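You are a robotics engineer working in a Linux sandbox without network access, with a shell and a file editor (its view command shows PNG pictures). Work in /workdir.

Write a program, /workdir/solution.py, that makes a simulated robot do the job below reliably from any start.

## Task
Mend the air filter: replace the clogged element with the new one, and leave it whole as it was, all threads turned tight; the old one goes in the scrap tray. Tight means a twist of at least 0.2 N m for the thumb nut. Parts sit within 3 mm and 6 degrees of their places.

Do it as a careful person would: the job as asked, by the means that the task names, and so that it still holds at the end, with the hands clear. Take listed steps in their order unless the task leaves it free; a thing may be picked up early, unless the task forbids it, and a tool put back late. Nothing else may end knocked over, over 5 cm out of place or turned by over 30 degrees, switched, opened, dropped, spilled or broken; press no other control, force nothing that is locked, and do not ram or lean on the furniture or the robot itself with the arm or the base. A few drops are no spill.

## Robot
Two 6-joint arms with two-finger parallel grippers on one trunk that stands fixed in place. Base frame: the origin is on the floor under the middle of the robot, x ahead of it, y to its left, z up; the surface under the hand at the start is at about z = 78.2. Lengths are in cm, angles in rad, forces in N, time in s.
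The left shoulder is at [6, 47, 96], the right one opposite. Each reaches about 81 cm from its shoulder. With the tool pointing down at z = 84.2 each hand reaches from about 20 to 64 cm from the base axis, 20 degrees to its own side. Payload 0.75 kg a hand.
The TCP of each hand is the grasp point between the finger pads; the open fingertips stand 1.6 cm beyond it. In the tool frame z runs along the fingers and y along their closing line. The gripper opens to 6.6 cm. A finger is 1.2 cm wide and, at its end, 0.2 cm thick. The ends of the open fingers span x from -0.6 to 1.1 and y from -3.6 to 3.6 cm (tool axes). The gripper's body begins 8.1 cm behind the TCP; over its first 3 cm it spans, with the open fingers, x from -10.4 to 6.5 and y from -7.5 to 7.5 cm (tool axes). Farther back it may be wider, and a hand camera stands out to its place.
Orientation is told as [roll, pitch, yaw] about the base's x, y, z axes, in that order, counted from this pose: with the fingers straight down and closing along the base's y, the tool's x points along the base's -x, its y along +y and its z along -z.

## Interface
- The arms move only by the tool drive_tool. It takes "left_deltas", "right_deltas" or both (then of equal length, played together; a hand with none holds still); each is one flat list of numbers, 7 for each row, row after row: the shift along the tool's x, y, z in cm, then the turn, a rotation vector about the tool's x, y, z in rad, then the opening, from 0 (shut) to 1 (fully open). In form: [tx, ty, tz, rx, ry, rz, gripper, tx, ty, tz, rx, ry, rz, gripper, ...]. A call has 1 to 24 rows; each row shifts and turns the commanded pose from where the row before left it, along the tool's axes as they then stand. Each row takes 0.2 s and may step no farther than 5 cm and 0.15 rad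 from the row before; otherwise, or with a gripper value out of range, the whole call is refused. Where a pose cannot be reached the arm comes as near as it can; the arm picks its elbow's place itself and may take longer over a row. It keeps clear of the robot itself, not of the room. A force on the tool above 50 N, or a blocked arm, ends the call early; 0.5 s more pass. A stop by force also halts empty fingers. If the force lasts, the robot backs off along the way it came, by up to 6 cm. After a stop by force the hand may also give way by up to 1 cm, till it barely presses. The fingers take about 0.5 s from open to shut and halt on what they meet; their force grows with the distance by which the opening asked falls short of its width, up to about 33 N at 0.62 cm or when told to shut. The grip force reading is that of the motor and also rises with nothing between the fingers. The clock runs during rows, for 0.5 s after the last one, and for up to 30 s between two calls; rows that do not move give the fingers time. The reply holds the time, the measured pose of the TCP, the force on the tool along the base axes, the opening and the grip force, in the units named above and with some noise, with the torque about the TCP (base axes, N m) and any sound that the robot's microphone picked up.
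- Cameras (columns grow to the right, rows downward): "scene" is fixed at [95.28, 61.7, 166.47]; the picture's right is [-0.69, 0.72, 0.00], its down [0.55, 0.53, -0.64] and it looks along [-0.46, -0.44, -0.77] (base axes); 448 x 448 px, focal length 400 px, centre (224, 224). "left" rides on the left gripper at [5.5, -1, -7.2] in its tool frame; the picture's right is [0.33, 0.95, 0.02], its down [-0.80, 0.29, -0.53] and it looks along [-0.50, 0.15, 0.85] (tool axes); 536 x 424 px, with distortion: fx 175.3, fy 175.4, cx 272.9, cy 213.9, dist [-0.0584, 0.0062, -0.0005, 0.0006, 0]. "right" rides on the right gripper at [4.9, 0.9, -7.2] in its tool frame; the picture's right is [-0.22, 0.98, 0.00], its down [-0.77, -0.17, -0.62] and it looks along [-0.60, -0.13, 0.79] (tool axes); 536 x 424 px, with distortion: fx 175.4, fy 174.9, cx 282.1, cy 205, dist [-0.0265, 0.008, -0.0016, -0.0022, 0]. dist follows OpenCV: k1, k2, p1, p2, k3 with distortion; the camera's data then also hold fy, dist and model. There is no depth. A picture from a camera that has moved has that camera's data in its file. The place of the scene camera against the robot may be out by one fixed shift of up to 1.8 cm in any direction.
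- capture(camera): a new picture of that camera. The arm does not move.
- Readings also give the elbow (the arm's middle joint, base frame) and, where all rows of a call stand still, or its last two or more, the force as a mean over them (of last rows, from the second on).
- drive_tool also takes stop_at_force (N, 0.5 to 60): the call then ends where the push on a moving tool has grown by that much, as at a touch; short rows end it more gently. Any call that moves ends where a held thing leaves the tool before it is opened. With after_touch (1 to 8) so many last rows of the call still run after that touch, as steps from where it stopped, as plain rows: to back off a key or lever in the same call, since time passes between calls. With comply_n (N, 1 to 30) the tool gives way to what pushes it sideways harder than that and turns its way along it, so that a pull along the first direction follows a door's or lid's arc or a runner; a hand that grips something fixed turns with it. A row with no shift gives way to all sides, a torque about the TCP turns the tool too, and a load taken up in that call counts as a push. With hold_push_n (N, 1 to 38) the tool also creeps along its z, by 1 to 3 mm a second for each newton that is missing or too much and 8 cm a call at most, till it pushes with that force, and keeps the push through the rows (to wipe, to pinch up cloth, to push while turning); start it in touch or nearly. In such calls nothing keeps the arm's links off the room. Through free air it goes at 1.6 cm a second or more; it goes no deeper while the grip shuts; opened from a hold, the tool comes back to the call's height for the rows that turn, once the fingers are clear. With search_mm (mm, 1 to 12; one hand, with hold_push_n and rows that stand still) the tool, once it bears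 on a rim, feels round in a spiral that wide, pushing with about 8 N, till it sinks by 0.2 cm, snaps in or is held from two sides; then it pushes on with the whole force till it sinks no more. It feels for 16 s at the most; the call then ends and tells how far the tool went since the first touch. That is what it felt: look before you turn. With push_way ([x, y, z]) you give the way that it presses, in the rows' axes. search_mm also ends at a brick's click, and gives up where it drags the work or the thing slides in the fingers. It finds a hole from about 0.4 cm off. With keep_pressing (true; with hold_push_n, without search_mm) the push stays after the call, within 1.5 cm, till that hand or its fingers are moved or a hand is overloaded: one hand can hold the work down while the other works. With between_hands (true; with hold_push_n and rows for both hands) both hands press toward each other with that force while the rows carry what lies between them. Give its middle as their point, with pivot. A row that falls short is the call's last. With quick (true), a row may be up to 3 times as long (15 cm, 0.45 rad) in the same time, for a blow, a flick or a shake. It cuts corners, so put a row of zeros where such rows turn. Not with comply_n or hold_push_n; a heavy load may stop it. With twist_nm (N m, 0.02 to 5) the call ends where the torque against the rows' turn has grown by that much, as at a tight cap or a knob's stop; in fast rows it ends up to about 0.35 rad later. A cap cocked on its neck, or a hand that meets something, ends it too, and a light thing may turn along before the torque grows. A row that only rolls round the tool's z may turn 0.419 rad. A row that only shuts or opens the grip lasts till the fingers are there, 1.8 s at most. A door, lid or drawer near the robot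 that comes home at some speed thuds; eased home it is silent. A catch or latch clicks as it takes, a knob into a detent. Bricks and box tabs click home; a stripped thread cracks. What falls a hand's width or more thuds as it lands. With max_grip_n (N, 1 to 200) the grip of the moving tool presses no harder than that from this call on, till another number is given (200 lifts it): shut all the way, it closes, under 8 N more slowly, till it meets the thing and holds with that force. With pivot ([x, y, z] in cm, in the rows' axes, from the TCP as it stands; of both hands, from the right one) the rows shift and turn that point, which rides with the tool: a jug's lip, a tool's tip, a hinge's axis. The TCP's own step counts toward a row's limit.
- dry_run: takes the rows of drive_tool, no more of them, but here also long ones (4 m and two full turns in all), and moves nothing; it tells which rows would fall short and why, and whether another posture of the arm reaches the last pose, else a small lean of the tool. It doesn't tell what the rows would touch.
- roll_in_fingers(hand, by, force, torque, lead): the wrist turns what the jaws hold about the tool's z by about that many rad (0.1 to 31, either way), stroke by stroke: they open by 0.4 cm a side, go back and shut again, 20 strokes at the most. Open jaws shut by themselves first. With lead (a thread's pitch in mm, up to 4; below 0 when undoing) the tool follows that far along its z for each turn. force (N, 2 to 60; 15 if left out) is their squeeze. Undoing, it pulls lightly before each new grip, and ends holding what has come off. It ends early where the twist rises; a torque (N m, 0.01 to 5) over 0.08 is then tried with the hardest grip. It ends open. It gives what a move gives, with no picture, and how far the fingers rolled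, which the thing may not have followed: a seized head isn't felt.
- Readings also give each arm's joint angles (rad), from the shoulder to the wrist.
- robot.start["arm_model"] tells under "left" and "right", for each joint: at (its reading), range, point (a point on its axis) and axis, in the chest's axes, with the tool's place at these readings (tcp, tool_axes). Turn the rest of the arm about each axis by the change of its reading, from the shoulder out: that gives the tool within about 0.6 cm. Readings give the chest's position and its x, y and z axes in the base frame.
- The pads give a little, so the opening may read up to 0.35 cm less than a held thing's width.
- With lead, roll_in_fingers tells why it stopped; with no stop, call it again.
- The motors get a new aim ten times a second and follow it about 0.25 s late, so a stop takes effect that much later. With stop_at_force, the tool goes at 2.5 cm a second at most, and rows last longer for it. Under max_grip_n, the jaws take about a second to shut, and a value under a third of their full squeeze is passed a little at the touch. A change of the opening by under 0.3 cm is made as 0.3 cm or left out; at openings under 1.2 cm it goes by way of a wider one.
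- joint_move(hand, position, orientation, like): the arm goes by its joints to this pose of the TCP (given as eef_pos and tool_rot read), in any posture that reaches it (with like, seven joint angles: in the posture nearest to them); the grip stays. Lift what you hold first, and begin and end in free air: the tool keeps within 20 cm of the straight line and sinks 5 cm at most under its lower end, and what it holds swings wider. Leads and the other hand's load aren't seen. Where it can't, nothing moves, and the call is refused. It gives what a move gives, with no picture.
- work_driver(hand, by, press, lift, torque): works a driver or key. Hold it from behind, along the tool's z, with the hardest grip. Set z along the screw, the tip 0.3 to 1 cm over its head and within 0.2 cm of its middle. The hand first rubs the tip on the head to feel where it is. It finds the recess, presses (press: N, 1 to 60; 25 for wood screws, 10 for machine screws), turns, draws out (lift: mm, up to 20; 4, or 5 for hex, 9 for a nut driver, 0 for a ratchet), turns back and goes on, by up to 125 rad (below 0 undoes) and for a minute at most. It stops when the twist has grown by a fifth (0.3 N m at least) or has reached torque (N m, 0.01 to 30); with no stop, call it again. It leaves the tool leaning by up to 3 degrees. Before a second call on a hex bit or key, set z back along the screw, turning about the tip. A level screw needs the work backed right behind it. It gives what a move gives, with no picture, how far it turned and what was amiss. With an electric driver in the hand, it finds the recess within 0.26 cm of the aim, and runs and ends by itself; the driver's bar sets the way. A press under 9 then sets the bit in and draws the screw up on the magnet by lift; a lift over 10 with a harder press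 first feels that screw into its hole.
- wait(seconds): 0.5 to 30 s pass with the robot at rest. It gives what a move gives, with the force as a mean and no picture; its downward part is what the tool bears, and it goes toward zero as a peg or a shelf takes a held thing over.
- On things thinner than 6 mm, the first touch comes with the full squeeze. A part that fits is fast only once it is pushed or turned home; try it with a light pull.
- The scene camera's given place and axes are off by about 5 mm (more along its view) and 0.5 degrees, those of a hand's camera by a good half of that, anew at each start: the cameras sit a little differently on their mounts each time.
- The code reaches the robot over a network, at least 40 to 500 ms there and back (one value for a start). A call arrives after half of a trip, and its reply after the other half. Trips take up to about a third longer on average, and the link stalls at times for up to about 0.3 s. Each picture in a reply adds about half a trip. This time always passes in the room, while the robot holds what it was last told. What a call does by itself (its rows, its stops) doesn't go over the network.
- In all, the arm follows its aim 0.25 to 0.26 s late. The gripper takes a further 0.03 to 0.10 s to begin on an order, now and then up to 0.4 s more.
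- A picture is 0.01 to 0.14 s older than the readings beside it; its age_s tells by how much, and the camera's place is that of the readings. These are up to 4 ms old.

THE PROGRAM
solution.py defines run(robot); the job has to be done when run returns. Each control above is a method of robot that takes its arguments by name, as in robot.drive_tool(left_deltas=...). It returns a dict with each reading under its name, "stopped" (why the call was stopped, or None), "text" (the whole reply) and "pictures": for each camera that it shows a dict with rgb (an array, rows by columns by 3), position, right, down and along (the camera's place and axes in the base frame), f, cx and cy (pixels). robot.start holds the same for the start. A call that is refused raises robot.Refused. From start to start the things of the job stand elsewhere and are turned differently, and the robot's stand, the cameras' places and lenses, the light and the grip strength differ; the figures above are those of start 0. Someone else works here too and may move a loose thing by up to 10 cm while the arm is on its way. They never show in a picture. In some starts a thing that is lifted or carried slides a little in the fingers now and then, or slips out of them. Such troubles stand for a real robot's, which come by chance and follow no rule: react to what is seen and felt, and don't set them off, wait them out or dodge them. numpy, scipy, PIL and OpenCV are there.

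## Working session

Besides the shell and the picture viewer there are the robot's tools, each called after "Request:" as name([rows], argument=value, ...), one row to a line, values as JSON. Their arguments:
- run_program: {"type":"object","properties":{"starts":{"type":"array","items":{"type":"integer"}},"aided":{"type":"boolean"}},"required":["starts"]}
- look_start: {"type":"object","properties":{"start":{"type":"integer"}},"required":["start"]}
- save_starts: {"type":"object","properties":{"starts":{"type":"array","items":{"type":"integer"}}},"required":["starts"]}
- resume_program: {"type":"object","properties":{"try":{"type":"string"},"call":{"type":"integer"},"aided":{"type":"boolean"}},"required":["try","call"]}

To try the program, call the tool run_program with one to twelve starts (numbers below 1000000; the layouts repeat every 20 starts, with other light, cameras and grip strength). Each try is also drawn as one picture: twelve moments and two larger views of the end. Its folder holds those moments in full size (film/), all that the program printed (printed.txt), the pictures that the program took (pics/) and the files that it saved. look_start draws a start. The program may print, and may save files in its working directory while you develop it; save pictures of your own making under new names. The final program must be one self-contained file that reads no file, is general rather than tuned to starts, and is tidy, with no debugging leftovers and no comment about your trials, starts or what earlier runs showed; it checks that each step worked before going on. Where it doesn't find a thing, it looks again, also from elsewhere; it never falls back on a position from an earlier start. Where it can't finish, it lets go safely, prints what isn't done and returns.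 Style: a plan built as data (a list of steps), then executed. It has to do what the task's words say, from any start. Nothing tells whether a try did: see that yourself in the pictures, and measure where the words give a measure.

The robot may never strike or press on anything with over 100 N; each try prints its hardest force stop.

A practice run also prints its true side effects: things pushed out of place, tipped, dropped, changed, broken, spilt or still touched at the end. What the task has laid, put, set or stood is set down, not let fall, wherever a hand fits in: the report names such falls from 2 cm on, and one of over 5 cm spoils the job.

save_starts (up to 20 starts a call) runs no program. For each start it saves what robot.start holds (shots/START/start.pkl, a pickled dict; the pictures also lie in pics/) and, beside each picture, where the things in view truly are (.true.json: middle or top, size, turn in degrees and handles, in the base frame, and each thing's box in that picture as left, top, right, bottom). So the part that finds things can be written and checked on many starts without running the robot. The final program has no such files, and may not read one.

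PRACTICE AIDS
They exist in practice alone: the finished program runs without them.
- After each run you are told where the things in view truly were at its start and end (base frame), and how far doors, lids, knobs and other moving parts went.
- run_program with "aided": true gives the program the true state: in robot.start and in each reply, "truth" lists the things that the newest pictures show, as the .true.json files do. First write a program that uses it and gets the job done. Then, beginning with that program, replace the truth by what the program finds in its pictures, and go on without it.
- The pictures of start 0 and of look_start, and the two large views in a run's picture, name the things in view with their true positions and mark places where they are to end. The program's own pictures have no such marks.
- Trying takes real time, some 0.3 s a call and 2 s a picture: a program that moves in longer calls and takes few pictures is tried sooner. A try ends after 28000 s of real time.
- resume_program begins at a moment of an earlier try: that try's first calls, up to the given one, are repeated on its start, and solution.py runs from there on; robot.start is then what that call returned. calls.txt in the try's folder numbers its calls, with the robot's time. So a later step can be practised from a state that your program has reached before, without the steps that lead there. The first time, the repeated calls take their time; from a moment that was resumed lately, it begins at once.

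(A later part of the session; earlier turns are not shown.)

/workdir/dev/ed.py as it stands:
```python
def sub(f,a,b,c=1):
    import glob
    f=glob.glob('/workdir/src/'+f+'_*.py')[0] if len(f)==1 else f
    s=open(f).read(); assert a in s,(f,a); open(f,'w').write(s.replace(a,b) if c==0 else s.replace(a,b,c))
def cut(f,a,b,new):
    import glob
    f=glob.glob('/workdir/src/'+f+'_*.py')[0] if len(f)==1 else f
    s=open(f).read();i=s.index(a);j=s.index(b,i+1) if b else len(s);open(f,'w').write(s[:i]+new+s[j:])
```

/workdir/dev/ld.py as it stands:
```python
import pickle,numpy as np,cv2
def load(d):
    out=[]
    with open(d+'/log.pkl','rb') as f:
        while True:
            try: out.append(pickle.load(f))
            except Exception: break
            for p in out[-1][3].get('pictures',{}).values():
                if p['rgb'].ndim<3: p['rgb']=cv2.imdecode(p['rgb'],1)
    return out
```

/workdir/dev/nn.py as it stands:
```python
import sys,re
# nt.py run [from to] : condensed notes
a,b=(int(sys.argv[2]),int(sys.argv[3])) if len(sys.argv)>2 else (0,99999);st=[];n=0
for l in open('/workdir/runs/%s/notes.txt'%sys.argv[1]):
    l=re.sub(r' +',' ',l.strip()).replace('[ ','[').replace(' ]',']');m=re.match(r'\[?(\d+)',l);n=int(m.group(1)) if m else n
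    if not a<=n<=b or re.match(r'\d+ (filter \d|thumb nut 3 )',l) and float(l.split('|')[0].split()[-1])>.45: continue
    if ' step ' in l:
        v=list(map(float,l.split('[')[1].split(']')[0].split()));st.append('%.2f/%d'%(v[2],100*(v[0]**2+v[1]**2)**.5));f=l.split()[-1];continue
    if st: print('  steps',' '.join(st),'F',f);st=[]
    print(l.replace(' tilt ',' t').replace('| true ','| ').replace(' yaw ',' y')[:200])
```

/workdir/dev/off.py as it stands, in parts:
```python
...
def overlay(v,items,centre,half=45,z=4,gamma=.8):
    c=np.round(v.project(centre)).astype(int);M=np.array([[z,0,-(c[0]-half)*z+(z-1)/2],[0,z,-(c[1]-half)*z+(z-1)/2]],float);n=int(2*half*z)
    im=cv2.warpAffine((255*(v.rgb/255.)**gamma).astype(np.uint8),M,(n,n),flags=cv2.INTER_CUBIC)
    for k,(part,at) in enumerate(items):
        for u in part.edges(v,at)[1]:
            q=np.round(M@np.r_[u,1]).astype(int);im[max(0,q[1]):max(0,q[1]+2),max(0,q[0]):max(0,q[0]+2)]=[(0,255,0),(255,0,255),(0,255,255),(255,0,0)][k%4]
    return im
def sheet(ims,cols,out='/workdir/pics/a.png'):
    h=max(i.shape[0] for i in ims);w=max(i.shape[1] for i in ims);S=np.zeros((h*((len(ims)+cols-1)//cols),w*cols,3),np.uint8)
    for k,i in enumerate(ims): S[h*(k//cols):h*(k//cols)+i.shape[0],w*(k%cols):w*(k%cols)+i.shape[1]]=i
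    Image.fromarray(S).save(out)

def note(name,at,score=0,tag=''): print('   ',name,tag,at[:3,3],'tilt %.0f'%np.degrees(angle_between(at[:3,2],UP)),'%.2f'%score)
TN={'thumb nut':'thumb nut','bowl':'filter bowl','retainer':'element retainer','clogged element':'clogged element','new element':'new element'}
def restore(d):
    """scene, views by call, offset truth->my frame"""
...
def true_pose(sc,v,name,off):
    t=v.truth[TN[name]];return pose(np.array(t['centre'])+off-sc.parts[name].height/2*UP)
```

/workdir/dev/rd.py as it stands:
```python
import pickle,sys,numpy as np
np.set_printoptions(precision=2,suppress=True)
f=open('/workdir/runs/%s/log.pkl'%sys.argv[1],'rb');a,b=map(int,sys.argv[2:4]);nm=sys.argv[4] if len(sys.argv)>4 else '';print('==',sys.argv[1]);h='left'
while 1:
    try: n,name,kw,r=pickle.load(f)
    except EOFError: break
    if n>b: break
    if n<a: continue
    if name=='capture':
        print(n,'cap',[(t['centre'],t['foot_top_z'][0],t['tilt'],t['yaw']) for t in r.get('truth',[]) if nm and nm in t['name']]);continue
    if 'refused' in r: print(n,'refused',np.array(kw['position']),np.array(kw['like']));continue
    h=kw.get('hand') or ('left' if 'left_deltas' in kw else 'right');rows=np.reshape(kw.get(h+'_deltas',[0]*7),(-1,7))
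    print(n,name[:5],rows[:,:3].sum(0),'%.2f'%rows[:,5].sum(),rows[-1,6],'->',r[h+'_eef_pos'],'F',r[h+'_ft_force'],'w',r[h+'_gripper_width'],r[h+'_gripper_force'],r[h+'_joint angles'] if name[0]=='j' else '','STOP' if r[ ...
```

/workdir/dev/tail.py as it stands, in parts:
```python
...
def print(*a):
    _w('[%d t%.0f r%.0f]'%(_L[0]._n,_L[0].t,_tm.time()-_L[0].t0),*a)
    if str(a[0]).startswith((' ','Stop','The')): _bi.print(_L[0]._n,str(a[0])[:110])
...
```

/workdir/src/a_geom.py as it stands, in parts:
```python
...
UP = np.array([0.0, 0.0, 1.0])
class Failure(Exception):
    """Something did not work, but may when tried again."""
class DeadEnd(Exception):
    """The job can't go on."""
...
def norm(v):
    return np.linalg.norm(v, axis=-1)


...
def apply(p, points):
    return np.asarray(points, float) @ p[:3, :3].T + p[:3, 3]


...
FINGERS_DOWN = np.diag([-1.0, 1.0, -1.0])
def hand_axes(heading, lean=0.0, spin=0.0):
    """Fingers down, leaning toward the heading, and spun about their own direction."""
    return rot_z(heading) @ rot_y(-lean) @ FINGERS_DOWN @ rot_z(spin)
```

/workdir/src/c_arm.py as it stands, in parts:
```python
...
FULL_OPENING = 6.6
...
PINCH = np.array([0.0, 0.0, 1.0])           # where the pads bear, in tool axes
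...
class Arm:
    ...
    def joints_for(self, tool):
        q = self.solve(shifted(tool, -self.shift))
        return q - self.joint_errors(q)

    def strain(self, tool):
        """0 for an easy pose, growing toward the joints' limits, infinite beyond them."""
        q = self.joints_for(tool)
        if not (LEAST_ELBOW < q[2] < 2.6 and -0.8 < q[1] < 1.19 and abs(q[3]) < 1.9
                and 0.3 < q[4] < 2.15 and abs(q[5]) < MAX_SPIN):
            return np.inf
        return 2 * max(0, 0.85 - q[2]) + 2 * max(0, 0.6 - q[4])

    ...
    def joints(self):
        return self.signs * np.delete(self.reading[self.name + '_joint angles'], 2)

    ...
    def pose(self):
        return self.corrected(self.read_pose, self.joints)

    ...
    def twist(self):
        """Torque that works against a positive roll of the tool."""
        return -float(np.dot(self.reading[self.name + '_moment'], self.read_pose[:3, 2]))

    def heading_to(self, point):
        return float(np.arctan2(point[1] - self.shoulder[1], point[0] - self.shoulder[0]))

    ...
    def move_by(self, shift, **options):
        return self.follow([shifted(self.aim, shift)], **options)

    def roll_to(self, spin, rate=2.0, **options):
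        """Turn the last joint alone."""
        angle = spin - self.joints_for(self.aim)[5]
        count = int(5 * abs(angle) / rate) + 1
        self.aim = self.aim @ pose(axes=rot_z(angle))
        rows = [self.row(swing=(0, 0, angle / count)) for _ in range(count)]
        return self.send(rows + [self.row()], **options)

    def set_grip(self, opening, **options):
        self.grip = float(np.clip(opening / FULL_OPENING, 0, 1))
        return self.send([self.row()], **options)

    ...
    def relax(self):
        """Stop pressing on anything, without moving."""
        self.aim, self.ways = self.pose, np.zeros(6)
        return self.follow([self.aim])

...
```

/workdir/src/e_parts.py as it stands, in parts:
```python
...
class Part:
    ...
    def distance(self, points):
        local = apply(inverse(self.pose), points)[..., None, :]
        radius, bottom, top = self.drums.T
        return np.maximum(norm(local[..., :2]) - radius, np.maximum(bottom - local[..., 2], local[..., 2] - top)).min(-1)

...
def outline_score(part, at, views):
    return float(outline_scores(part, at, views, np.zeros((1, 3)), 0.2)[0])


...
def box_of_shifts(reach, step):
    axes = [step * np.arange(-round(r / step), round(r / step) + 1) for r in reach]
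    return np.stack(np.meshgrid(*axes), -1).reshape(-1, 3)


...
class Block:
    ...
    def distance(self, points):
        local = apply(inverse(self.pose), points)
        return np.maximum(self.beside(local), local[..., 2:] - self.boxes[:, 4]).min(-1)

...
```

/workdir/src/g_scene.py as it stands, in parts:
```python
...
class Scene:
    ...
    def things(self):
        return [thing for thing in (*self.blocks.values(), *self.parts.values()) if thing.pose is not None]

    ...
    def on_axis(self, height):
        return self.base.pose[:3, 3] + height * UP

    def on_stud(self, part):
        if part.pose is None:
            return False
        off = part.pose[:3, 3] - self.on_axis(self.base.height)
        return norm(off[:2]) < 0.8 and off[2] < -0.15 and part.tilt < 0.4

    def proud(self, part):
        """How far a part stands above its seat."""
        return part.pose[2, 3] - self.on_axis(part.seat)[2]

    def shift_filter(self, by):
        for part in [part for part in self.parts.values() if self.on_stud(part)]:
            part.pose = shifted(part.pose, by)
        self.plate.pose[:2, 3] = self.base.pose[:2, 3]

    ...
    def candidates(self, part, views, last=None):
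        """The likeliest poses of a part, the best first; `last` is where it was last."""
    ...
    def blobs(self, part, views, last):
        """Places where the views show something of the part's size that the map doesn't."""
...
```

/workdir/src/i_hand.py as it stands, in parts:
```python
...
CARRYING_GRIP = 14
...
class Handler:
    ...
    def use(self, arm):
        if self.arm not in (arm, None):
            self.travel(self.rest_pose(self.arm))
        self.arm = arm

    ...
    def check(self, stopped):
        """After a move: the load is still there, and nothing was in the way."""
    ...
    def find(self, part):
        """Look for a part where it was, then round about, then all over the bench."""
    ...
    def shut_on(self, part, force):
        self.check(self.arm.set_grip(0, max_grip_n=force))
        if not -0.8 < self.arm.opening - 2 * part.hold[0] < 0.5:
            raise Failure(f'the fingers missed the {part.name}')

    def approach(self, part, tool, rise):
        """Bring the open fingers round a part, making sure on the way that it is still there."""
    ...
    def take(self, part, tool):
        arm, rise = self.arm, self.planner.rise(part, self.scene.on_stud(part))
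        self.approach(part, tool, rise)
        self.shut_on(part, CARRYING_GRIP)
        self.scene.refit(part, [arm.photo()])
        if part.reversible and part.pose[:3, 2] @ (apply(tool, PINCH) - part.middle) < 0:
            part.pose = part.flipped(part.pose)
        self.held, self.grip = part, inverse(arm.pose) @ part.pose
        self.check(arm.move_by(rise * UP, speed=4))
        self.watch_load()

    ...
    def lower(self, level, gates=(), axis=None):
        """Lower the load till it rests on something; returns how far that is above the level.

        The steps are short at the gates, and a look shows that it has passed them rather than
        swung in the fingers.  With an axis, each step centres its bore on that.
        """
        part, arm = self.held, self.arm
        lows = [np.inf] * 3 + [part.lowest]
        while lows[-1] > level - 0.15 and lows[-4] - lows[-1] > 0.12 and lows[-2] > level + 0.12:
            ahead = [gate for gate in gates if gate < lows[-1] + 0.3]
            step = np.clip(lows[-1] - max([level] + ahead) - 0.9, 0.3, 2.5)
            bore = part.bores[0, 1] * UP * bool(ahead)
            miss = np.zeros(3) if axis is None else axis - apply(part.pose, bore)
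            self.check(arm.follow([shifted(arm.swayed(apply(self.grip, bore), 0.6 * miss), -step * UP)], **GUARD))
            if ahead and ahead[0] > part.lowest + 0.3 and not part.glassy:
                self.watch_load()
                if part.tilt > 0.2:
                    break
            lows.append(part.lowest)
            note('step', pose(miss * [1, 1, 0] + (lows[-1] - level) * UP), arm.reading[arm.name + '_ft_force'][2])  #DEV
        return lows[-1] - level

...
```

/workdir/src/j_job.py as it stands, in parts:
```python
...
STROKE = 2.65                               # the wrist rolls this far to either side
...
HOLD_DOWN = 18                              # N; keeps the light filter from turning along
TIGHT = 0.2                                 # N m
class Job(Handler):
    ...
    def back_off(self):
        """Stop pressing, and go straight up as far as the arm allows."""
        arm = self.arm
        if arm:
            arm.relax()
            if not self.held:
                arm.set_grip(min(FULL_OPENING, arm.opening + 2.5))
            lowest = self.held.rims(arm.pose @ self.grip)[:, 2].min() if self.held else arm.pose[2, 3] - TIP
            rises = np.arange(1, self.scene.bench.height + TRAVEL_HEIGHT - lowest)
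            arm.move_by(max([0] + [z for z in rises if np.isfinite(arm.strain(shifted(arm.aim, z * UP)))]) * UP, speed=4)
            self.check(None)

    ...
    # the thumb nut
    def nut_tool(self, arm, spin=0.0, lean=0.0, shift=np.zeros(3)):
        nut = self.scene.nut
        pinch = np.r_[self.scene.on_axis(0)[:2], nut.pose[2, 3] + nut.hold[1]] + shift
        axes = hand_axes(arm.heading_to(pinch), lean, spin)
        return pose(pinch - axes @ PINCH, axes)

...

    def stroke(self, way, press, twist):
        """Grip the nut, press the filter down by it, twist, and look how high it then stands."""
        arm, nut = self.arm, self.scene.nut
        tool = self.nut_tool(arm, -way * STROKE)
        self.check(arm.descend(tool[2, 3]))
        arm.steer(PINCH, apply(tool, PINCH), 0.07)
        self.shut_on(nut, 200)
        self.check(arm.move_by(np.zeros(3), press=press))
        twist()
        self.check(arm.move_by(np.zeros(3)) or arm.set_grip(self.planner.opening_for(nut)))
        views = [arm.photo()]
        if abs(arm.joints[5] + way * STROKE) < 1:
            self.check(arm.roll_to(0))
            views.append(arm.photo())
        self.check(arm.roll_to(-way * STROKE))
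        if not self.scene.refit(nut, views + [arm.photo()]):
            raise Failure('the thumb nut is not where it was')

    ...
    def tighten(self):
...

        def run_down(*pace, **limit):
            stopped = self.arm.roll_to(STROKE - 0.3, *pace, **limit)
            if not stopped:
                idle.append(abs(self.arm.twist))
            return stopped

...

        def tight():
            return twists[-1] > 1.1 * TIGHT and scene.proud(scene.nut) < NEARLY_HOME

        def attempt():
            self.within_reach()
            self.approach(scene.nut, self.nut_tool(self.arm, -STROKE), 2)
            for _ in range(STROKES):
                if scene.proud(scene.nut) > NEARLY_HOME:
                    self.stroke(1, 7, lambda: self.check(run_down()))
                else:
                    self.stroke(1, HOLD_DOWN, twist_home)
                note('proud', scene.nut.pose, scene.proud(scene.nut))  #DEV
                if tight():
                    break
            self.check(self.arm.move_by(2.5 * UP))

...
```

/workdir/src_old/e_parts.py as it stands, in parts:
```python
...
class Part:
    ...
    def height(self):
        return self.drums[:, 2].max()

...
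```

```bash
cd /workdir; cat > dev/tw.py <<'E'
import sys,re;sys.path.insert(0,'dev')
from ld import load
import numpy as np
from scipy.spatial.transform import Rotation as R
for s in sys.argv[1:]:
    d='runs/'+s;ns=[int(l.split()[0]) for l in open(d+'/notes.txt') if 'nut twist' in l];print('==',s)
    T={};want=set(k for n in ns for k in range(n-5,n+2))
    for n,name,kw,r in load(d):
        for t in r.get('truth') or []: T[t['name']]=t
        if n in want and name=='drive_tool':
            h='left' if 'left_deltas' in kw else 'right';z=R.from_euler('xyz',r[h+'_tool_rot']).as_matrix()@[0,0,-1]
            t=T['thumb nut'];print(n,'q6 %.2f'%r[h+'_joint angles'][6],'z %.2f'%r[h+'_eef_pos'][2],'F',np.round(r[h+'_ft_force']).astype(int),'tw %.2f'%-(np.array(r[h+'_moment'])@z),'w',r[h+'_gripper_width'],round(r[h+'_gripper_force']),'nut',t['foot_top_z'][0],int(t['yaw']),'bowl',int(T['filter bowl']['yaw']),'base',int(T['air filter base']['yaw']),'STOP' if r['stopped'] else '')
E
python dev/tw.py 021_start36 021_start35 021_start34
```

```text
== 021_start36
557 q6 2.65 z 91.89 F [ 0  0 -2] tw 0.01 w 5.08 0 nut 90.2 -81 bowl 52 base -121 
558 q6 2.65 z 91.90 F [ 2 -2  0] tw 0.02 w 2.85 33 nut 90.2 -81 bowl 52 base -121 
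559 q6 2.65 z 91.89 F [ 2 -3 12] tw 0.02 w 2.85 33 nut 90.2 -81 bowl 52 base -121 
560 q6 1.46 z 91.80 F [0 0 0] tw -0.32 w 2.85 33 nut 90.2 -150 bowl 52 base -121 STOP
561 q6 1.47 z 91.79 F [ 4 -4 14] tw -0.21 w 2.85 33 nut 90.2 -150 bowl 52 base -121 
562 q6 1.45 z 91.79 F [ 0 -1  9] tw 0.45 w 2.85 32 nut 90.2 -151 bowl 52 base -121 
563 q6 1.41 z 91.76 F [-1  1  9] tw 0.43 w 2.88 33 nut 90.2 -151 bowl 52 base -121 
564 q6 1.37 z 91.76 F [0 1 9] tw 0.36 w 2.88 33 nut 90.2 -151 bowl 52 base -121 
565 q6 1.33 z 91.74 F [0 0 8] tw 0.32 w 2.88 33 nut 90.2 -151 bowl 52 base -121 
566 q6 1.29 z 91.71 F [ 4 -5 12] tw 0.29 w 2.85 33 nut 90.2 -151 bowl 52 base -121 
567 q6 1.24 z 91.69 F [ 1 -1  8] tw 0.10 w 2.83 33 nut 90.2 -151 bowl 52 base -121 
568 q6 1.20 z 91.67 F [ 2 -3 13] tw 0.16 w 2.81 33 nut 90.2 -151 bowl 52 base -121 
569 q6 1.17 z 91.66 F [-1 -1  9] tw 0.24 w 2.81 33 nut 90.2 -151 bowl 52 base -121 
570 q6 1.13 z 91.65 F [ 3 -4 13] tw 0.24 w 2.78 33 nut 90.1 -152 bowl 52 base -121 
571 q6 1.09 z 91.65 F [ 2 -2 12] tw 0.28 w 2.78 33 nut 90.1 -153 bowl 52 base -121 
572 q6 1.05 z 91.65 F [-1  2  8] tw 0.31 w 2.78 33 nut 90.1 -155 bowl 52 base -121 
573 q6 1.01 z 91.65 F [ 0 -1  8] tw 0.36 w 2.78 34 nut 90.1 -156 bowl 52 base -121 
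574 q6 1.00 z 91.65 F [ 3 -3  0] tw 0.26 w 2.78 33 nut 90.1 -156 bowl 52 base -121 
== 021_start35
790 q6 2.65 z 90.08 F [ 2 -2  0] tw -0.01 w 2.75 33 nut 88.4 -74 bowl 81 base -114 
791 q6 2.65 z 90.09 F [ 0  1 13] tw -0.01 w 2.75 33 nut 88.4 -74 bowl 81 base -114 
792 q6 0.04 z 89.89 F [ 0 -1  9] tw 0.26 w 2.67 31 nut 88.3 149 bowl 81 base -114 
793 q6 -1.83 z 89.87 F [ 1 -2  2] tw -0.07 w 0.0 25 nut 88.3 120 bowl 80 base -114 STOP
794 q6 -1.82 z 89.87 F [ 2 -2 11] tw -0.04 w 0.0 25 nut 88.3 120 bowl 80 base -114 
795 q6 -1.85 z 89.87 F [ 4 -5 13] tw 0.15 w 0.0 24 nut 88.3 120 bowl 80 base -114 
796 q6 -1.89 z 89.87 F [ 0 -1 11] tw 0.14 w 0.0 24 nut 88.3 120 bowl 80 base -114 
797 q6 -1.93 z 89.87 F [ 0 -2 10] tw 0.18 w 0.0 26 nut 88.3 120 bowl 80 base -114 
798 q6 -1.97 z 89.87 F [-3  3 10] tw 0.13 w 0.0 26 nut 88.3 120 bowl 80 base -114 
799 q6 -2.01 z 89.87 F [ 2 -3 12] tw 0.16 w 0.0 26 nut 88.3 120 bowl 80 base -114 
800 q6 -2.05 z 89.87 F [ 4 -4 14] tw 0.12 w 0.0 25 nut 88.3 120 bowl 80 base -114 
801 q6 -2.09 z 89.85 F [ 1 -4 12] tw 0.20 w 0.0 26 nut 88.3 120 bowl 80 base -114 
802 q6 -2.13 z 89.85 F [ 2 -3 11] tw 0.17 w 0.0 26 nut 88.3 121 bowl 80 base -114 
803 q6 -2.17 z 89.85 F [ 3 -3 11] tw 0.15 w 0.0 26 nut 88.3 121 bowl 80 base -114 
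804 q6 -2.21 z 89.90 F [ 3 -2 12] tw 0.15 w 0.0 25 nut 88.3 121 bowl 80 base -114 
805 q6 -2.25 z 89.90 F [ 3 -4 11] tw 0.14 w 0.0 25 nut 88.3 121 bowl 80 base -114 
806 q6 -2.29 z 89.90 F [ 6 -6 12] tw 0.18 w 0.0 25 nut 88.3 121 bowl 80 base -114 
807 q6 -2.30 z 89.87 F [ 2 -1 -1] tw 0.06 w 0.0 25 nut 88.3 121 bowl 80 base -114 
859 q6 2.65 z 90.62 F [ 0  0 -2] tw 0.05 w 4.97 0 nut 88.3 134 bowl 93 base -102 
860 q6 2.65 z 90.61 F [ 6 -8  1] tw 0.05 w 2.75 33 nut 88.3 134 bowl 93 base -102 
861 q6 2.65 z 90.64 F [ 6 -8 20] tw 0.05 w 2.75 34 nut 88.3 134 bowl 93 base -102 
862 q6 2.36 z 90.17 F [1 1 0] tw -0.32 w 2.7 33 nut 88.3 134 bowl 93 base -102 STOP
863 q6 2.37 z 90.17 F [ 4 -5 14] tw -0.17 w 2.7 33 nut 88.3 134 bowl 93 base -102 
864 q6 2.36 z 90.16 F [ 3 -5 13] tw 0.43 w 2.7 33 nut 88.3 134 bowl 93 base -102 
865 q6 2.32 z 90.14 F [-4  2  8] tw 0.44 w 2.7 33 nut 88.3 134 bowl 93 base -102 
866 q6 2.29 z 90.13 F [ 2 -4 12] tw 0.50 w 2.7 33 nut 88.3 133 bowl 93 base -102 
867 q6 2.24 z 90.09 F [ 4 -5 11] tw 0.44 w 2.73 33 nut 88.3 133 bowl 93 base -102 
868 q6 2.20 z 90.08 F [-3  3  8] tw 0.42 w 2.73 33 nut 88.3 133 bowl 93 base -102 
869 q6 2.19 z 90.07 F [ 2 -5  0] tw 0.26 w 2.73 33 nut 88.3 133 bowl 93 base -102 
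== 021_start34
576 q6 2.65 z 90.43 F [0 0 0] tw 0.06 w 2.7 33 nut 88.6 102 bowl 98 base -67 
577 q6 2.65 z 90.43 F [ 0  2 15] tw -0.00 w 2.7 33 nut 88.6 102 bowl 98 base -67 
578 q6 0.05 z 90.38 F [ 0  0 14] tw 0.11 w 2.7 33 nut 88.6 -47 bowl 98 base -67 
579 q6 -1.63 z 90.26 F [0 1 1] tw -0.31 w 2.7 33 nut 88.6 -137 bowl 98 base -67 STOP
580 q6 -1.62 z 90.25 F [ 2 -2 14] tw -0.15 w 2.7 33 nut 88.6 -136 bowl 98 base -67 
581 q6 -1.64 z 90.25 F [ 0  0 11] tw 0.36 w 2.7 33 nut 88.6 -137 bowl 98 base -67 
582 q6 -1.68 z 90.24 F [-2  0 10] tw 0.38 w 2.68 33 nut 88.6 -138 bowl 98 base -67 
583 q6 -1.72 z 90.23 F [-1 -1 10] tw 0.37 w 2.68 33 nut 88.6 -138 bowl 98 base -67 
584 q6 -1.76 z 90.21 F [ 1  0 10] tw 0.30 w 2.66 33 nut 88.6 -138 bowl 98 base -67 
585 q6 -1.80 z 90.19 F [ 2 -2 10] tw 0.34 w 2.62 34 nut 88.6 -138 bowl 98 base -67 
586 q6 -1.80 z 90.20 F [-2  2 -1] tw 0.16 w 2.62 33 nut 88.6 -139 bowl 98 base -67 
```

```bash
cd /workdir; python dev/nn.py 021_start33 395 520 | cut -c1-170; python dev/rd.py 021_start33 440 447 "air filter base" | cut -c1-200;  grep " filter " runs/021_start37/notes.txt | awk '{print $1":"$NF}' | awk -F: '$2!=p{printf "%s ",$0} {p=$2}'
```

```text
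396 new element held [42.18 3.56 83.13] t0 0.72 | [42.4, 3.5] z0 83.3 t1 y113.0
396 regrip [-0.02 -0.03 -0.03] t0 0.00
  steps 0.55/13 0.56/20 0.26/5 -0.24/7 F 1.10
399 new element seated 0 [42.12 3.32 82.33] t0 -0.24 | [42.4, 3.3] z0 82.5 t1 y113.0
408 new element 2 [42.23 3.29 82.44] t0 0.62 | [42.4, 3.3] z0 82.5 t0 y112.0
[408 t510 r599] fit the retainer
408 pick left [48.98 13.3 80.96] t9 0.48
412 retainer 1 [48.85 13.2 78.59] t0 0.82 | [49.2, 13.1] z0 78.7 t0 y113.0
419 retainer 1 [48.82 13.2 78.59] t0 0.78 | [49.2, 13.1] z0 78.7 t0 y112.0
421 retainer held [48.93 13.12 82.51] t1 0.74 | [49.2, 13.1] z0 82.6 t0 y112.0
421 regrip [-0.01 -0.05 0.] t1 0.00
421 put [41.89 3.36 89.65] t10 0.59
REFUSED 423 joint_move it found no way there; nothing moved
427 retainer held [42.12 3.38 91.95] t2 0.64 | [42.3, 3.4] z0 92.1 t1 y-130.0
427 regrip [0.02 0.07 -0.19] t3 0.00
  steps 4.28/23 3.88/2 3.57/2 3.42/2 F 2.10
434 retainer held [42.2 3.39 90.54] t0 0.67 | [42.5, 3.4] z0 90.7 t1 y-130.0
434 regrip [-0.01 -0.01 0.01] t1 0.00
  steps 3.02/5 1.78/4 1.74/7 1.72/10 1.68/12 F 29.60
438 retainer seated 0 [42.28 3.21 89.25] t2 1.68 | [42.5, 3.3] z0 89.4 t2 y-132.0
441 retainer held [42.25 3.12 90.97] t2 0.63 | [42.5, 3.2] z0 91.0 t2 y-132.0
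441 regrip [0.01 0.01 0.04] t1 0.00
  steps 2.99/25 2.93/41 F 32.40
[445 drive_tool] stopped in row 6 (left hand): the force on the tool passed its limit at 54 N (the readings are from after the stop); the commanded pose is now the measur
[445 t559 r648] the left arm stopped: stopped in row 6 (left hand): the force on the tool passed its limit at 54 N (the readings are from after the stop); the commanded p
453 put [49.12 13.17 81.] t9 1.25
456 retainer held [49.2 13.19 82.64] t4 0.73 | [49.5, 13.1] z0 82.6 t3 y106.0
456 regrip [0.03 0.02 -0.21] t4 0.00
  steps 0.66/0 0.38/0 0.07/0 -0.14/0 F 3.10
461 down [48.74 12.77 78.59] t0 -0.14
470 retainer 2 [48.9 12.76 78.64] t0 0.84 | [49.2, 12.8] z0 78.7 t0 y106.0
470 pick left [49.03 12.85 81.01] t9 0.48
473 retainer 1 [48.9 12.77 78.64] t0 0.81 | [49.2, 12.8] z0 78.7 t0 y106.0
480 retainer 1 [48.89 12.69 78.64] t0 0.77 | [49.2, 12.7] z0 78.7 t0 y106.0
482 retainer held [48.96 12.7 82.68] t1 0.76 | [49.2, 12.6] z0 82.8 t0 y106.0
482 regrip [0.02 0.02 -0.05] t1 0.00
482 put [41.91 3.36 89.74] t10 0.53
REFUSED 484 joint_move it found no way there; nothing moved
488 retainer held [42.2 3.36 91.95] t3 0.63 | [42.4, 3.4] z0 92.0 t1 y-108.0
488 regrip [0.07 0.04 -0.15] t3 0.00
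  steps 4.24/21 3.86/5 3.50/7 3.40/8 F 1.80
495 retainer held [42.17 3.25 90.57] t0 0.64 | [42.5, 3.3] z0 90.7 t1 y-108.0
495 regrip [-0.01 -0.03 0.] t0 0.00
  steps 3.05/10 1.05/10 0.76/5 0.52/5 0.27/5 -0.13/6 -0.24/7 F 5.40
501 retainer seated 0 [42.13 3.33 87.28] t0 -0.24 | [42.4, 3.3] z0 87.4 t1 y-107.0
510 retainer 2 [42.22 3.3 87.42] t0 0.58 | [42.4, 3.3] z0 87.4 t0 y-107.0
[510 t634 r733] fit the bowl
510 pick left [36.93 22.08 85.23] t9 0.19
514 bowl 1 [37.07 21.92 78.72] t0 0.47 | [37.3, 21.9] z0 78.7 t0 y144.0
520 bowl 1 [37.09 22.02 78.72] t0 0.37 | [37.4, 22.0] z0 78.7 t0 y144.0
== 021_start33
440 drive [ 0.42  0.27 -2.37] 0.00 0.0 -> [42.1, 3.05, 93.4] F [0.2, 0.0, -3.4] w 1.98 12.7  
441 cap [([42.4, 3.4, 84.7], 78.7, 0, -131.0)]
442 drive [-0.48 -0.25  1.8 ] -0.00 0.0 -> [42.23, 3.36, 93.0] F [-5.9, 7.4, 0.5] w 1.98 12.6  
443 drive [-0.69 -0.21  2.55] 0.00 0.0 -> [42.35, 3.23, 92.98] F [-0.8, 1.8, 20.9] w 1.98 12.9  
444 drive [-0.5  -0.11  2.08] -0.00 0.0 -> [42.42, 3.12, 92.97] F [-7.4, 10.4, 32.4] w 1.98 12.4  
445 drive [-0.51 -0.18  2.02] 0.00 0.0 -> [42.69, 2.89, 92.99] F [-2.5, 2.3, 0.5] w 1.98 12.4  STOP
446 drive [ 0.48  0.38 -1.6 ] -0.00 0.0 -> [42.73, 2.84, 93.24] F [0.5, 0.1, -3.3] w 1.98 12.8  
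447 drive [ 0.82  0.49 -3.81] 0.01 0.0 -> [42.76, 2.83, 97.33] F [-0.2, 0.5, -4.0] w 1.98 12.6  
73:-48.0 92:-38.0 245:-39.0 [652:mended. 
```

```bash
cd /workdir; grep " filter " runs/021_start33/notes.txt | awk '{print $1":"$NF}' | awk -F: '$2!=p{printf "%s ",$0} {p=$2}'; echo; grep -h " shift " runs/0{13,17,20,21}_*/notes.txt -H | cut -c1-70; python dev/rd.py 021_start33 78 88 "air filter base" | cut -c1-200;  python dev/rd.py 021_start37 78 88 "air filter base" | cut -c1-200; cat dev/rd.py
```

```text
73:-112.0 93:-132.0 441:-131.0 [708:mended. 
runs/013_start27/notes.txt:    74 shift  [-2.25  2.25  0.  ] tilt 0 0.
runs/017_start24/notes.txt:    72 shift  [-2.25  2.25  0.  ] tilt 0 0.
runs/017_start28/notes.txt:    74 shift  [-2.25  2.25  0.  ] tilt 0 0.
runs/021_start32/notes.txt:    74 shift  [-2.25  2.25  0.  ] tilt 0 0.
runs/021_start33/notes.txt:    73 shift  [-1.5  1.5  0. ] tilt 0 0.00 
runs/021_start37/notes.txt:    73 shift  [-1.5  -2.25  0.  ] tilt 0 0.
== 021_start33
78 drive [0.1  0.01 0.46] 0.00 0.755 -> [44.21, 3.4, 92.17] F [1.5, -1.5, 1.6] w 4.99 0.0  
79 drive [0.03 0.01 0.17] 0.00 0.755 -> [44.23, 3.35, 91.97] F [1.3, -0.6, 2.7] w 4.99 0.1  
80 drive [ 0.13 -0.11  0.  ] 0.00 0.755 -> [44.05, 3.37, 91.79] F [1.1, -0.9, 1.0] w 4.99 0.1  
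81 drive [0. 0. 0.] 0.00 0.0 -> [43.98, 3.41, 91.78] F [1.4, -1.2, 4.1] w 2.7 33.4  
82 drive [-0.95 -0.1  -2.64] 0.00 0.0 -> [43.57, 3.66, 91.82] F [-5.5, 4.6, -13.8] w 2.69 32.6  
83 drive [-0.72  0.43 -0.85] -0.00 0.0 -> [43.81, 3.4, 92.39] F [-7.0, 8.0, -15.8] w 2.69 33.0  
84 drive [ 2.48 -0.32 -0.04] -0.00 0.0 -> [42.22, 4.11, 92.15] F [9.2, -14.2, -8.0] w 2.69 32.3  
85 drive [1.27 0.   3.11] 0.00 0.0 -> [41.9, 3.61, 91.84] F [6.2, -10.5, 5.1] w 2.67 32.1  
86 drive [0. 0. 0.] 0.00 1.0 -> [42.21, 4.6, 91.43] F [2.0, -2.8, 0.9] w 6.58 0.1  
87 drive [-1.31 -0.18 -4.64] 0.00 1.0 -> [42.16, 4.66, 94.54] F [0.0, 0.0, -3.4] w 6.58 0.0  
88 joint [0 0 0] 0.00 0 -> [41.72, 5.75, 95.83] F [5.7, -7.2, 0.6] w 6.58 0.0 [0.85, 0.469, 0.0, 1.276, 0.023, 1.086, 1.229] 
== 021_start37
78 drive [0.12 0.05 0.5 ] -0.00 0.773 -> [44.4, -2.63, 92.23] F [0.4, 0.2, 2.5] w 5.1 0.1  
79 drive [-0.03  0.13  0.  ] 0.00 0.773 -> [44.33, -2.51, 92.21] F [1.1, 1.6, 2.4] w 5.1 0.0  
80 drive [0. 0. 0.] 0.00 0.0 -> [44.33, -2.49, 92.21] F [1.0, 0.2, 3.6] w 2.88 32.7  
81 drive [-0.91 -0.22 -2.38] 0.01 0.0 -> [44.15, -2.72, 92.22] F [-4.1, -4.3, -9.9] w 2.88 33.5  
82 drive [-0.65 -0.16 -1.14] 0.01 0.0 -> [44.08, -2.84, 92.26] F [-7.4, -9.4, -17.9] w 2.88 32.9  
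83 drive [ 3.03 -0.3  -0.22] -0.02 0.0 -> [42.53, -4.41, 92.22] F [8.4, 12.3, -8.3] w 2.88 32.7  
84 drive [1.2  0.33 3.13] -0.01 0.0 -> [42.53, -4.39, 92.2] F [2.1, 3.8, 9.2] w 2.88 33.1  
85 drive [0. 0. 0.] 0.00 1.0 -> [42.55, -4.56, 91.86] F [1.3, 1.4, 1.6] w 6.58 0.0  
86 drive [-1.46 -0.45 -4.6 ] 0.01 1.0 -> [42.6, -4.67, 94.91] F [-0.1, -1.1, -3.6] w 6.58 0.1  
87 joint [0 0 0] 0.00 0 -> [41.92, -5.7, 96.26] F [5.1, 8.8, 1.4] w 6.58 0.0 [0.885, 0.456, 0.0, 1.292, -0.093, 1.056, -1.19] 
88 drive [0. 0. 0.] 0.00 1.0 -> [41.88, -5.74, 96.25] F [3.6, 4.8, -0.8] w 6.58 0.1  
import pickle,sys,numpy as np
np.set_printoptions(precision=2,suppress=True)
f=open('/workdir/runs/%s/log.pkl'%sys.argv[1],'rb');a,b=map(int,sys.argv[2:4]);nm=sys.argv[4] if len(sys.argv)>4 else '';print('==',sys.argv[1]);h='left'
while 1:
    try: n,name,kw,r=pickle.load(f)
    except EOFError: break
    if n>b: break
    if n<a: continue
    if name=='capture':
        print(n,'cap',[(t['centre'],t['foot_top_z'][0],t['tilt'],t['yaw']) for t in r.get('truth',[]) if nm and nm in t['name']]);continue
    if 'refused' in r: print(n,'refused',np.array(kw['position']),np.array(kw['like']));continue
    h=kw.get('hand') or ('left' if 'left_deltas' in kw else 'right');rows=np.reshape(kw.get(h+'_deltas',[0]*7),(-1,7))
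    print(n,name[:5],rows[:,:3].sum(0),'%.2f'%rows[:,5].sum(),rows[-1,6],'->',r[h+'_eef_pos'],'F',r[h+'_ft_force'],'w',r[h+'_gripper_width'],r[h+'_gripper_force'],r[h+'_joint angles'] if name[0]=='j' else '','STOP' if r['stopped'] else '')
```

```bash
cd /workdir; python - <<'E'
import sys;sys.path.insert(0,'dev')
from ld import load
import numpy as np
for s in '013_start27 017_start24 017_start28 021_start32 021_start33 021_start37'.split():
    print(s);k=0
    for n,name,kw,r in load('runs/'+s):
        if 74<n<92 and name=='drive_tool':
            h='left' if 'left_deltas' in kw else 'right'
            if r[h+'_gripper_width']<3.5 or k==1:
                k=r[h+'_gripper_width']<3.5
                T={t['name']:t for t in r.get('truth',[])};b=T.get('air filter base',{});u=T.get('thumb nut',{})
                print(' ',n,r[h+'_eef_pos'],np.round(r[h+'_ft_force']).astype(int),b.get('centre'),b.get('foot_top_z'),'tilt',b.get('tilt'),b.get('yaw'),u.get('yaw'))
E
```

```text
013_start27
  82 [47.78, 5.31, 90.25] [-3  4  1] [47.9, 5.2, 83.4] [77.1, 89.8] tilt 0 -78.0 27.0
  83 [47.44, 5.66, 90.28] [ -9   9 -15] [47.5, 5.5, 83.5] [77.1, 89.8] tilt 0 -77.0 28.0
  84 [47.74, 5.37, 90.72] [-13  11 -17] [47.9, 5.2, 83.9] [77.4, 90.4] tilt 1 -77.0 27.0
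  85 [45.78, 7.42, 90.3] [ 13 -13 -10] [45.9, 7.2, 83.5] [77.1, 89.8] tilt 0 -73.0 28.0
  86 [45.81, 7.42, 90.28] [ 3 -2  3] [45.9, 7.2, 83.4] [77.1, 89.8] tilt 0 -73.0 29.0
  87 [45.81, 7.46, 90.27] [-2  2  0] [45.9, 7.2, 83.4] [77.1, 89.8] tilt 0 -73.0 29.0
017_start24
  78 [43.49, 1.01, 91.05] [-3  4  2] [43.6, 1.6, 84.3] [78.2, 90.3] tilt 0 -127.0 -127.0
  79 [43.24, 1.29, 91.06] [ -8  10 -13] [43.4, 1.9, 84.3] [78.2, 90.3] tilt 0 -127.0 -127.0
  80 [43.43, 1.19, 91.4] [ -4   6 -16] [43.6, 1.7, 84.6] [78.5, 90.7] tilt 1 -127.0 -127.0
  81 [41.56, 3.3, 91.13] [ 10 -12  -8] [41.8, 3.8, 84.3] [78.2, 90.5] tilt 1 -126.0 -126.0
  82 [41.68, 3.22, 91.08] [ 6 -5  7] [41.8, 3.8, 84.3] [78.2, 90.3] tilt 0 -126.0 -126.0
  83 [41.25, 3.29, 90.88] [-1  2  2] [41.8, 3.8, 84.3] [78.2, 90.3] tilt 0 -126.0 -126.0
017_start28
  82 [47.33, 6.68, 90.72] [ 5 -5  8] [47.1, 6.1, 84.1] [78.0, 90.3] tilt 0 -116.0 160.0
  83 [46.92, 7.02, 90.75] [  0   0 -12] [46.7, 6.4, 84.2] [78.0, 90.3] tilt 0 -119.0 160.0
  84 [47.22, 6.81, 91.18] [ -7   7 -14] [47.1, 6.2, 84.6] [78.3, 90.9] tilt 1 -119.0 160.0
  85 [45.18, 8.91, 90.76] [ 10 -10 -10] [45.1, 8.3, 84.2] [78.0, 90.4] tilt 1 -114.0 160.0
  86 [45.23, 8.99, 90.71] [ 2 -2  6] [45.1, 8.4, 84.1] [78.0, 90.3] tilt 0 -113.0 159.0
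  87 [45.2, 9.01, 90.71] [-3  2  0] [45.1, 8.4, 84.1] [78.0, 90.3] tilt 0 -113.0 159.0
021_start32
  81 [42.54, 1.87, 90.72] [0 0 4] [42.5, 1.5, 83.8] [77.5, 90.1] tilt 0 -118.0 -118.0
  82 [42.35, 2.09, 90.73] [ -4   5 -11] [42.3, 1.7, 83.8] [77.5, 90.1] tilt 0 -118.0 -118.0
  83 [42.45, 2.06, 90.99] [  1  -1 -15] [42.4, 1.6, 84.1] [77.7, 90.4] tilt 0 -118.0 -118.0
  84 [40.58, 4.34, 90.75] [ 11 -12 -10] [40.6, 3.9, 83.8] [77.5, 90.2] tilt 0 -118.0 -117.0
  85 [40.65, 4.31, 90.7] [ 3 -2  7] [40.6, 3.9, 83.8] [77.5, 90.1] tilt 0 -118.0 -117.0
  86 [40.66, 4.3, 90.64] [0 0 1] [40.6, 3.9, 83.8] [77.5, 90.1] tilt 0 -118.0 -117.0
021_start33
  81 [43.98, 3.41, 91.78] [ 1 -1  4] [44.3, 3.3, 84.7] [78.7, 90.8] tilt 0 -112.0 -56.0
  82 [43.57, 3.66, 91.82] [ -6   5 -14] [43.9, 3.6, 84.8] [78.7, 90.8] tilt 0 -116.0 -57.0
  83 [43.81, 3.4, 92.39] [ -7   8 -16] [44.2, 3.2, 85.3] [79.2, 91.4] tilt 1 -116.0 -57.0
  84 [42.22, 4.11, 92.15] [  9 -14  -8] [42.7, 3.7, 85.1] [78.7, 91.5] tilt 4 -127.0 -58.0
  85 [41.9, 3.61, 91.84] [  6 -10   5] [42.3, 3.4, 84.8] [78.7, 90.9] tilt 1 -132.0 -59.0
  86 [42.21, 4.6, 91.43] [ 2 -3  1] [42.4, 3.4, 84.7] [78.7, 90.8] tilt 0 -132.0 -59.0
021_start37
  80 [44.33, -2.49, 92.21] [1 0 4] [44.6, -3.4, 84.8] [78.5, 91.1] tilt 0 -48.0 -68.0
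  81 [44.15, -2.72, 92.22] [ -4  -4 -10] [44.4, -3.6, 84.8] [78.5, 91.1] tilt 0 -47.0 -68.0
  82 [44.08, -2.84, 92.26] [ -7  -9 -18] [44.3, -3.8, 84.8] [78.5, 91.2] tilt 0 -47.0 -68.0
  83 [42.53, -4.41, 92.22] [ 8 12 -8] [42.8, -5.3, 84.8] [78.5, 91.1] tilt 0 -38.0 -67.0
  84 [42.53, -4.39, 92.2] [2 4 9] [42.8, -5.3, 84.8] [78.5, 91.1] tilt 0 -38.0 -67.0
  85 [42.55, -4.56, 91.86] [1 1 2] [42.8, -5.3, 84.8] [78.5, 91.1] tilt 0 -38.0 -67.0
```

```bash
cd /workdir/dev && python - <<'E'
from ed import *
cut('j','    def nut_tool(','    def stroke(','''    def tool_on_axis(self, arm, height, spin=0.0, lean=0.0, shift=np.zeros(3)):
        """The pose that pinches the filter at this height."""
        pinch = self.scene.on_axis(height) + shift
        axes = hand_axes(arm.heading_to(pinch), lean, spin)
        return pose(pinch - axes @ PINCH, axes)

    def nut_tool(self, arm, spin=0.0, shift=np.zeros(3)):
        nut = self.scene.nut
        return self.tool_on_axis(arm, nut.seat + self.scene.proud(nut) + nut.hold[1], spin, shift=shift)

    def within_reach(self):
        """Take up the arm that can turn the nut, sliding the filter a little nearer to it if need be."""
        scene, planner, bowl = self.scene, self.planner, self.scene.parts['bowl']
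        whole = [scene.plate] + [part for part in scene.parts.values() if scene.on_stud(part)]
        others = [thing for thing in scene.things() if thing not in whole]
        sole = apply(scene.plate.pose, box_of_shifts((6.4, 4.8, 0), 1.6))
        options = []
        for arm, shift in itertools.product(self.arms, box_of_shifts((12, 12, 0), 0.75)):
            cost = 0.2 * norm(shift) + 0.25 * shift.any() + 3 * max(0, norm(shift) - 3.9)
            if np.isfinite(arm.strain(self.nut_tool(arm, shift=shift + 2.5 * UP))):
                room = min(np.min([thing.distance(sole + shift) for thing in others]), 1.5)
                cost += arm.strain(self.nut_tool(arm, shift=shift)) + 4 * (1.5 - room) * shift.any()
                options.append((cost, arm, shift))
        if not options:
            raise DeadEnd('the filter is out of reach')
        _, arm, shift = min(options, key=first)
        self.use(arm)
        if shift.any():
            tools = [self.tool_on_axis(arm, height, lean=lean) for height in (6, 7, 8) for lean in np.arange(0.3, 1.2, 0.1)]
            tool = min(tools, key=lambda tool: planner.cost(arm, tool, 6, ignore=[bowl]) + 0.3 * tool[2, 3])
            note('shift', pose(shift) @ pose(axes=tool[:3, :3] @ FINGERS_DOWN), planner.cost(arm, tool, 6, ignore=[bowl]))  #DEV
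            self.approach(bowl, tool, 6)
            self.shut_on(bowl, CARRYING_GRIP)
            self.check(arm.move_by(shift, speed=2.5, press=3) or arm.relax())
            self.check(arm.set_grip(FULL_OPENING) or arm.move_by(7 * UP, speed=6))
            scene.shift_filter(shift)
            self.find(scene.nut)

''')
sub('j','''        twist()
        self.check(arm.move_by''','''        twist()
        if arm.opening < nut.hold[0]:
            raise Failure('the fingers slid off the thumb nut')
        self.check(arm.move_by''')
sub('j','''            if not self.held:
                arm.set_grip''','''            if not self.held and arm.opening > 0.5:
                arm.set_grip''')
cut('j','        def run_down(','        def tight():','''        def roll_till_seated():
            for end in (0, STROKE - 0.4):
                if self.arm.roll_to(end, 0.6, twist_nm=0.75 * TIGHT) or self.arm.twist > np.median(idle) + 0.09:
                    return True
            return False

        def run_down():
            self.check(self.arm.roll_to(STROKE))
            idle.append(abs(self.arm.twist))

        def twist_home():
            """Turn on in short steps, and note the twist beyond the wrist's friction that came three times."""
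            arm, felt = self.arm, [0.0] * 4
            if roll_till_seated():
                self.check(arm.move_by(np.zeros(3), press=HOLD_DOWN))
                for spin in arm.joints_for(arm.aim)[5] + np.arange(0.04, 0.75, 0.04):
                    self.check(arm.roll_to(spin))
                    felt = sorted(felt + [arm.twist - np.median(idle)])
                    note('thumb nut', pose([spin, arm.joints[5], np.median(idle)]), arm.twist - np.median(idle), 'twist')  #DEV
                    if felt[-4] > 1.5 * TIGHT:
                        break
            twists.append(felt[-3])

''')
sub('j','self.stroke(1, 7, lambda: self.check(run_down()))','self.stroke(1, 7, run_down)')
sub('i','''        while lows[-1] > level - 0.15 and lows[-4] - lows[-1] > 0.12 and lows[-2] > level + 0.12:
''','''        while (lows[-1] > level - 0.15 and lows[-2] > level + 0.12
               and lows[-4] - lows[-1] > 0.12 and arm.pose[2, 3] - arm.aim[2, 3] < 1.5):
''')
E
cd ..; cat > dev/t4.py <<'E'
from off import *
sc,V,off=restore('runs/021_start32');calls=sorted(V)
v=V[480]
for q in TN: sc.parts[q].pose=true_pose(sc,v,q,off)
sc.base.pose=sc.final['base'];sc.plate.pose=sc.final['plate']
b=sc.parts['bowl'];print(b.pose[:3,3]);T=b.pose;b.pose=None
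vs=[V[c] for c in calls if c<=480][-4:]
print([s for s in sc.blobs(b,vs,np.array([36.3,17,81]))]);print(outline_score(b,T,vs))
C=sc.candidates(b,vs,np.array([36.3,17,81]))
sheet([overlay(v,[(b,T)]+[(b,c) for c in C],np.array([36,14,80.]),half=110,z=2) for v in vs+[V[c] for c in calls if c<=489][-2:]],3)
E
python dev/t4.py
```

```text
[31.78 21.3  77.55]
[array([39.38,  9.88, 81.67]), array([24.88, 13.75, 81.67]), array([25.  , 10.75, 81.67]), array([42.  ,  8.38, 81.67]), array([33.38, 21.  , 81.67]), array([45.5 , 15.5 , 81.67]), array([25.12,  7.75, 81.67]), array([41.88,  0.62, 81.67])]
0.34138097843086146
    bowl search 4 [42.03 11.01 78.7 ] tilt 84 0.30
```

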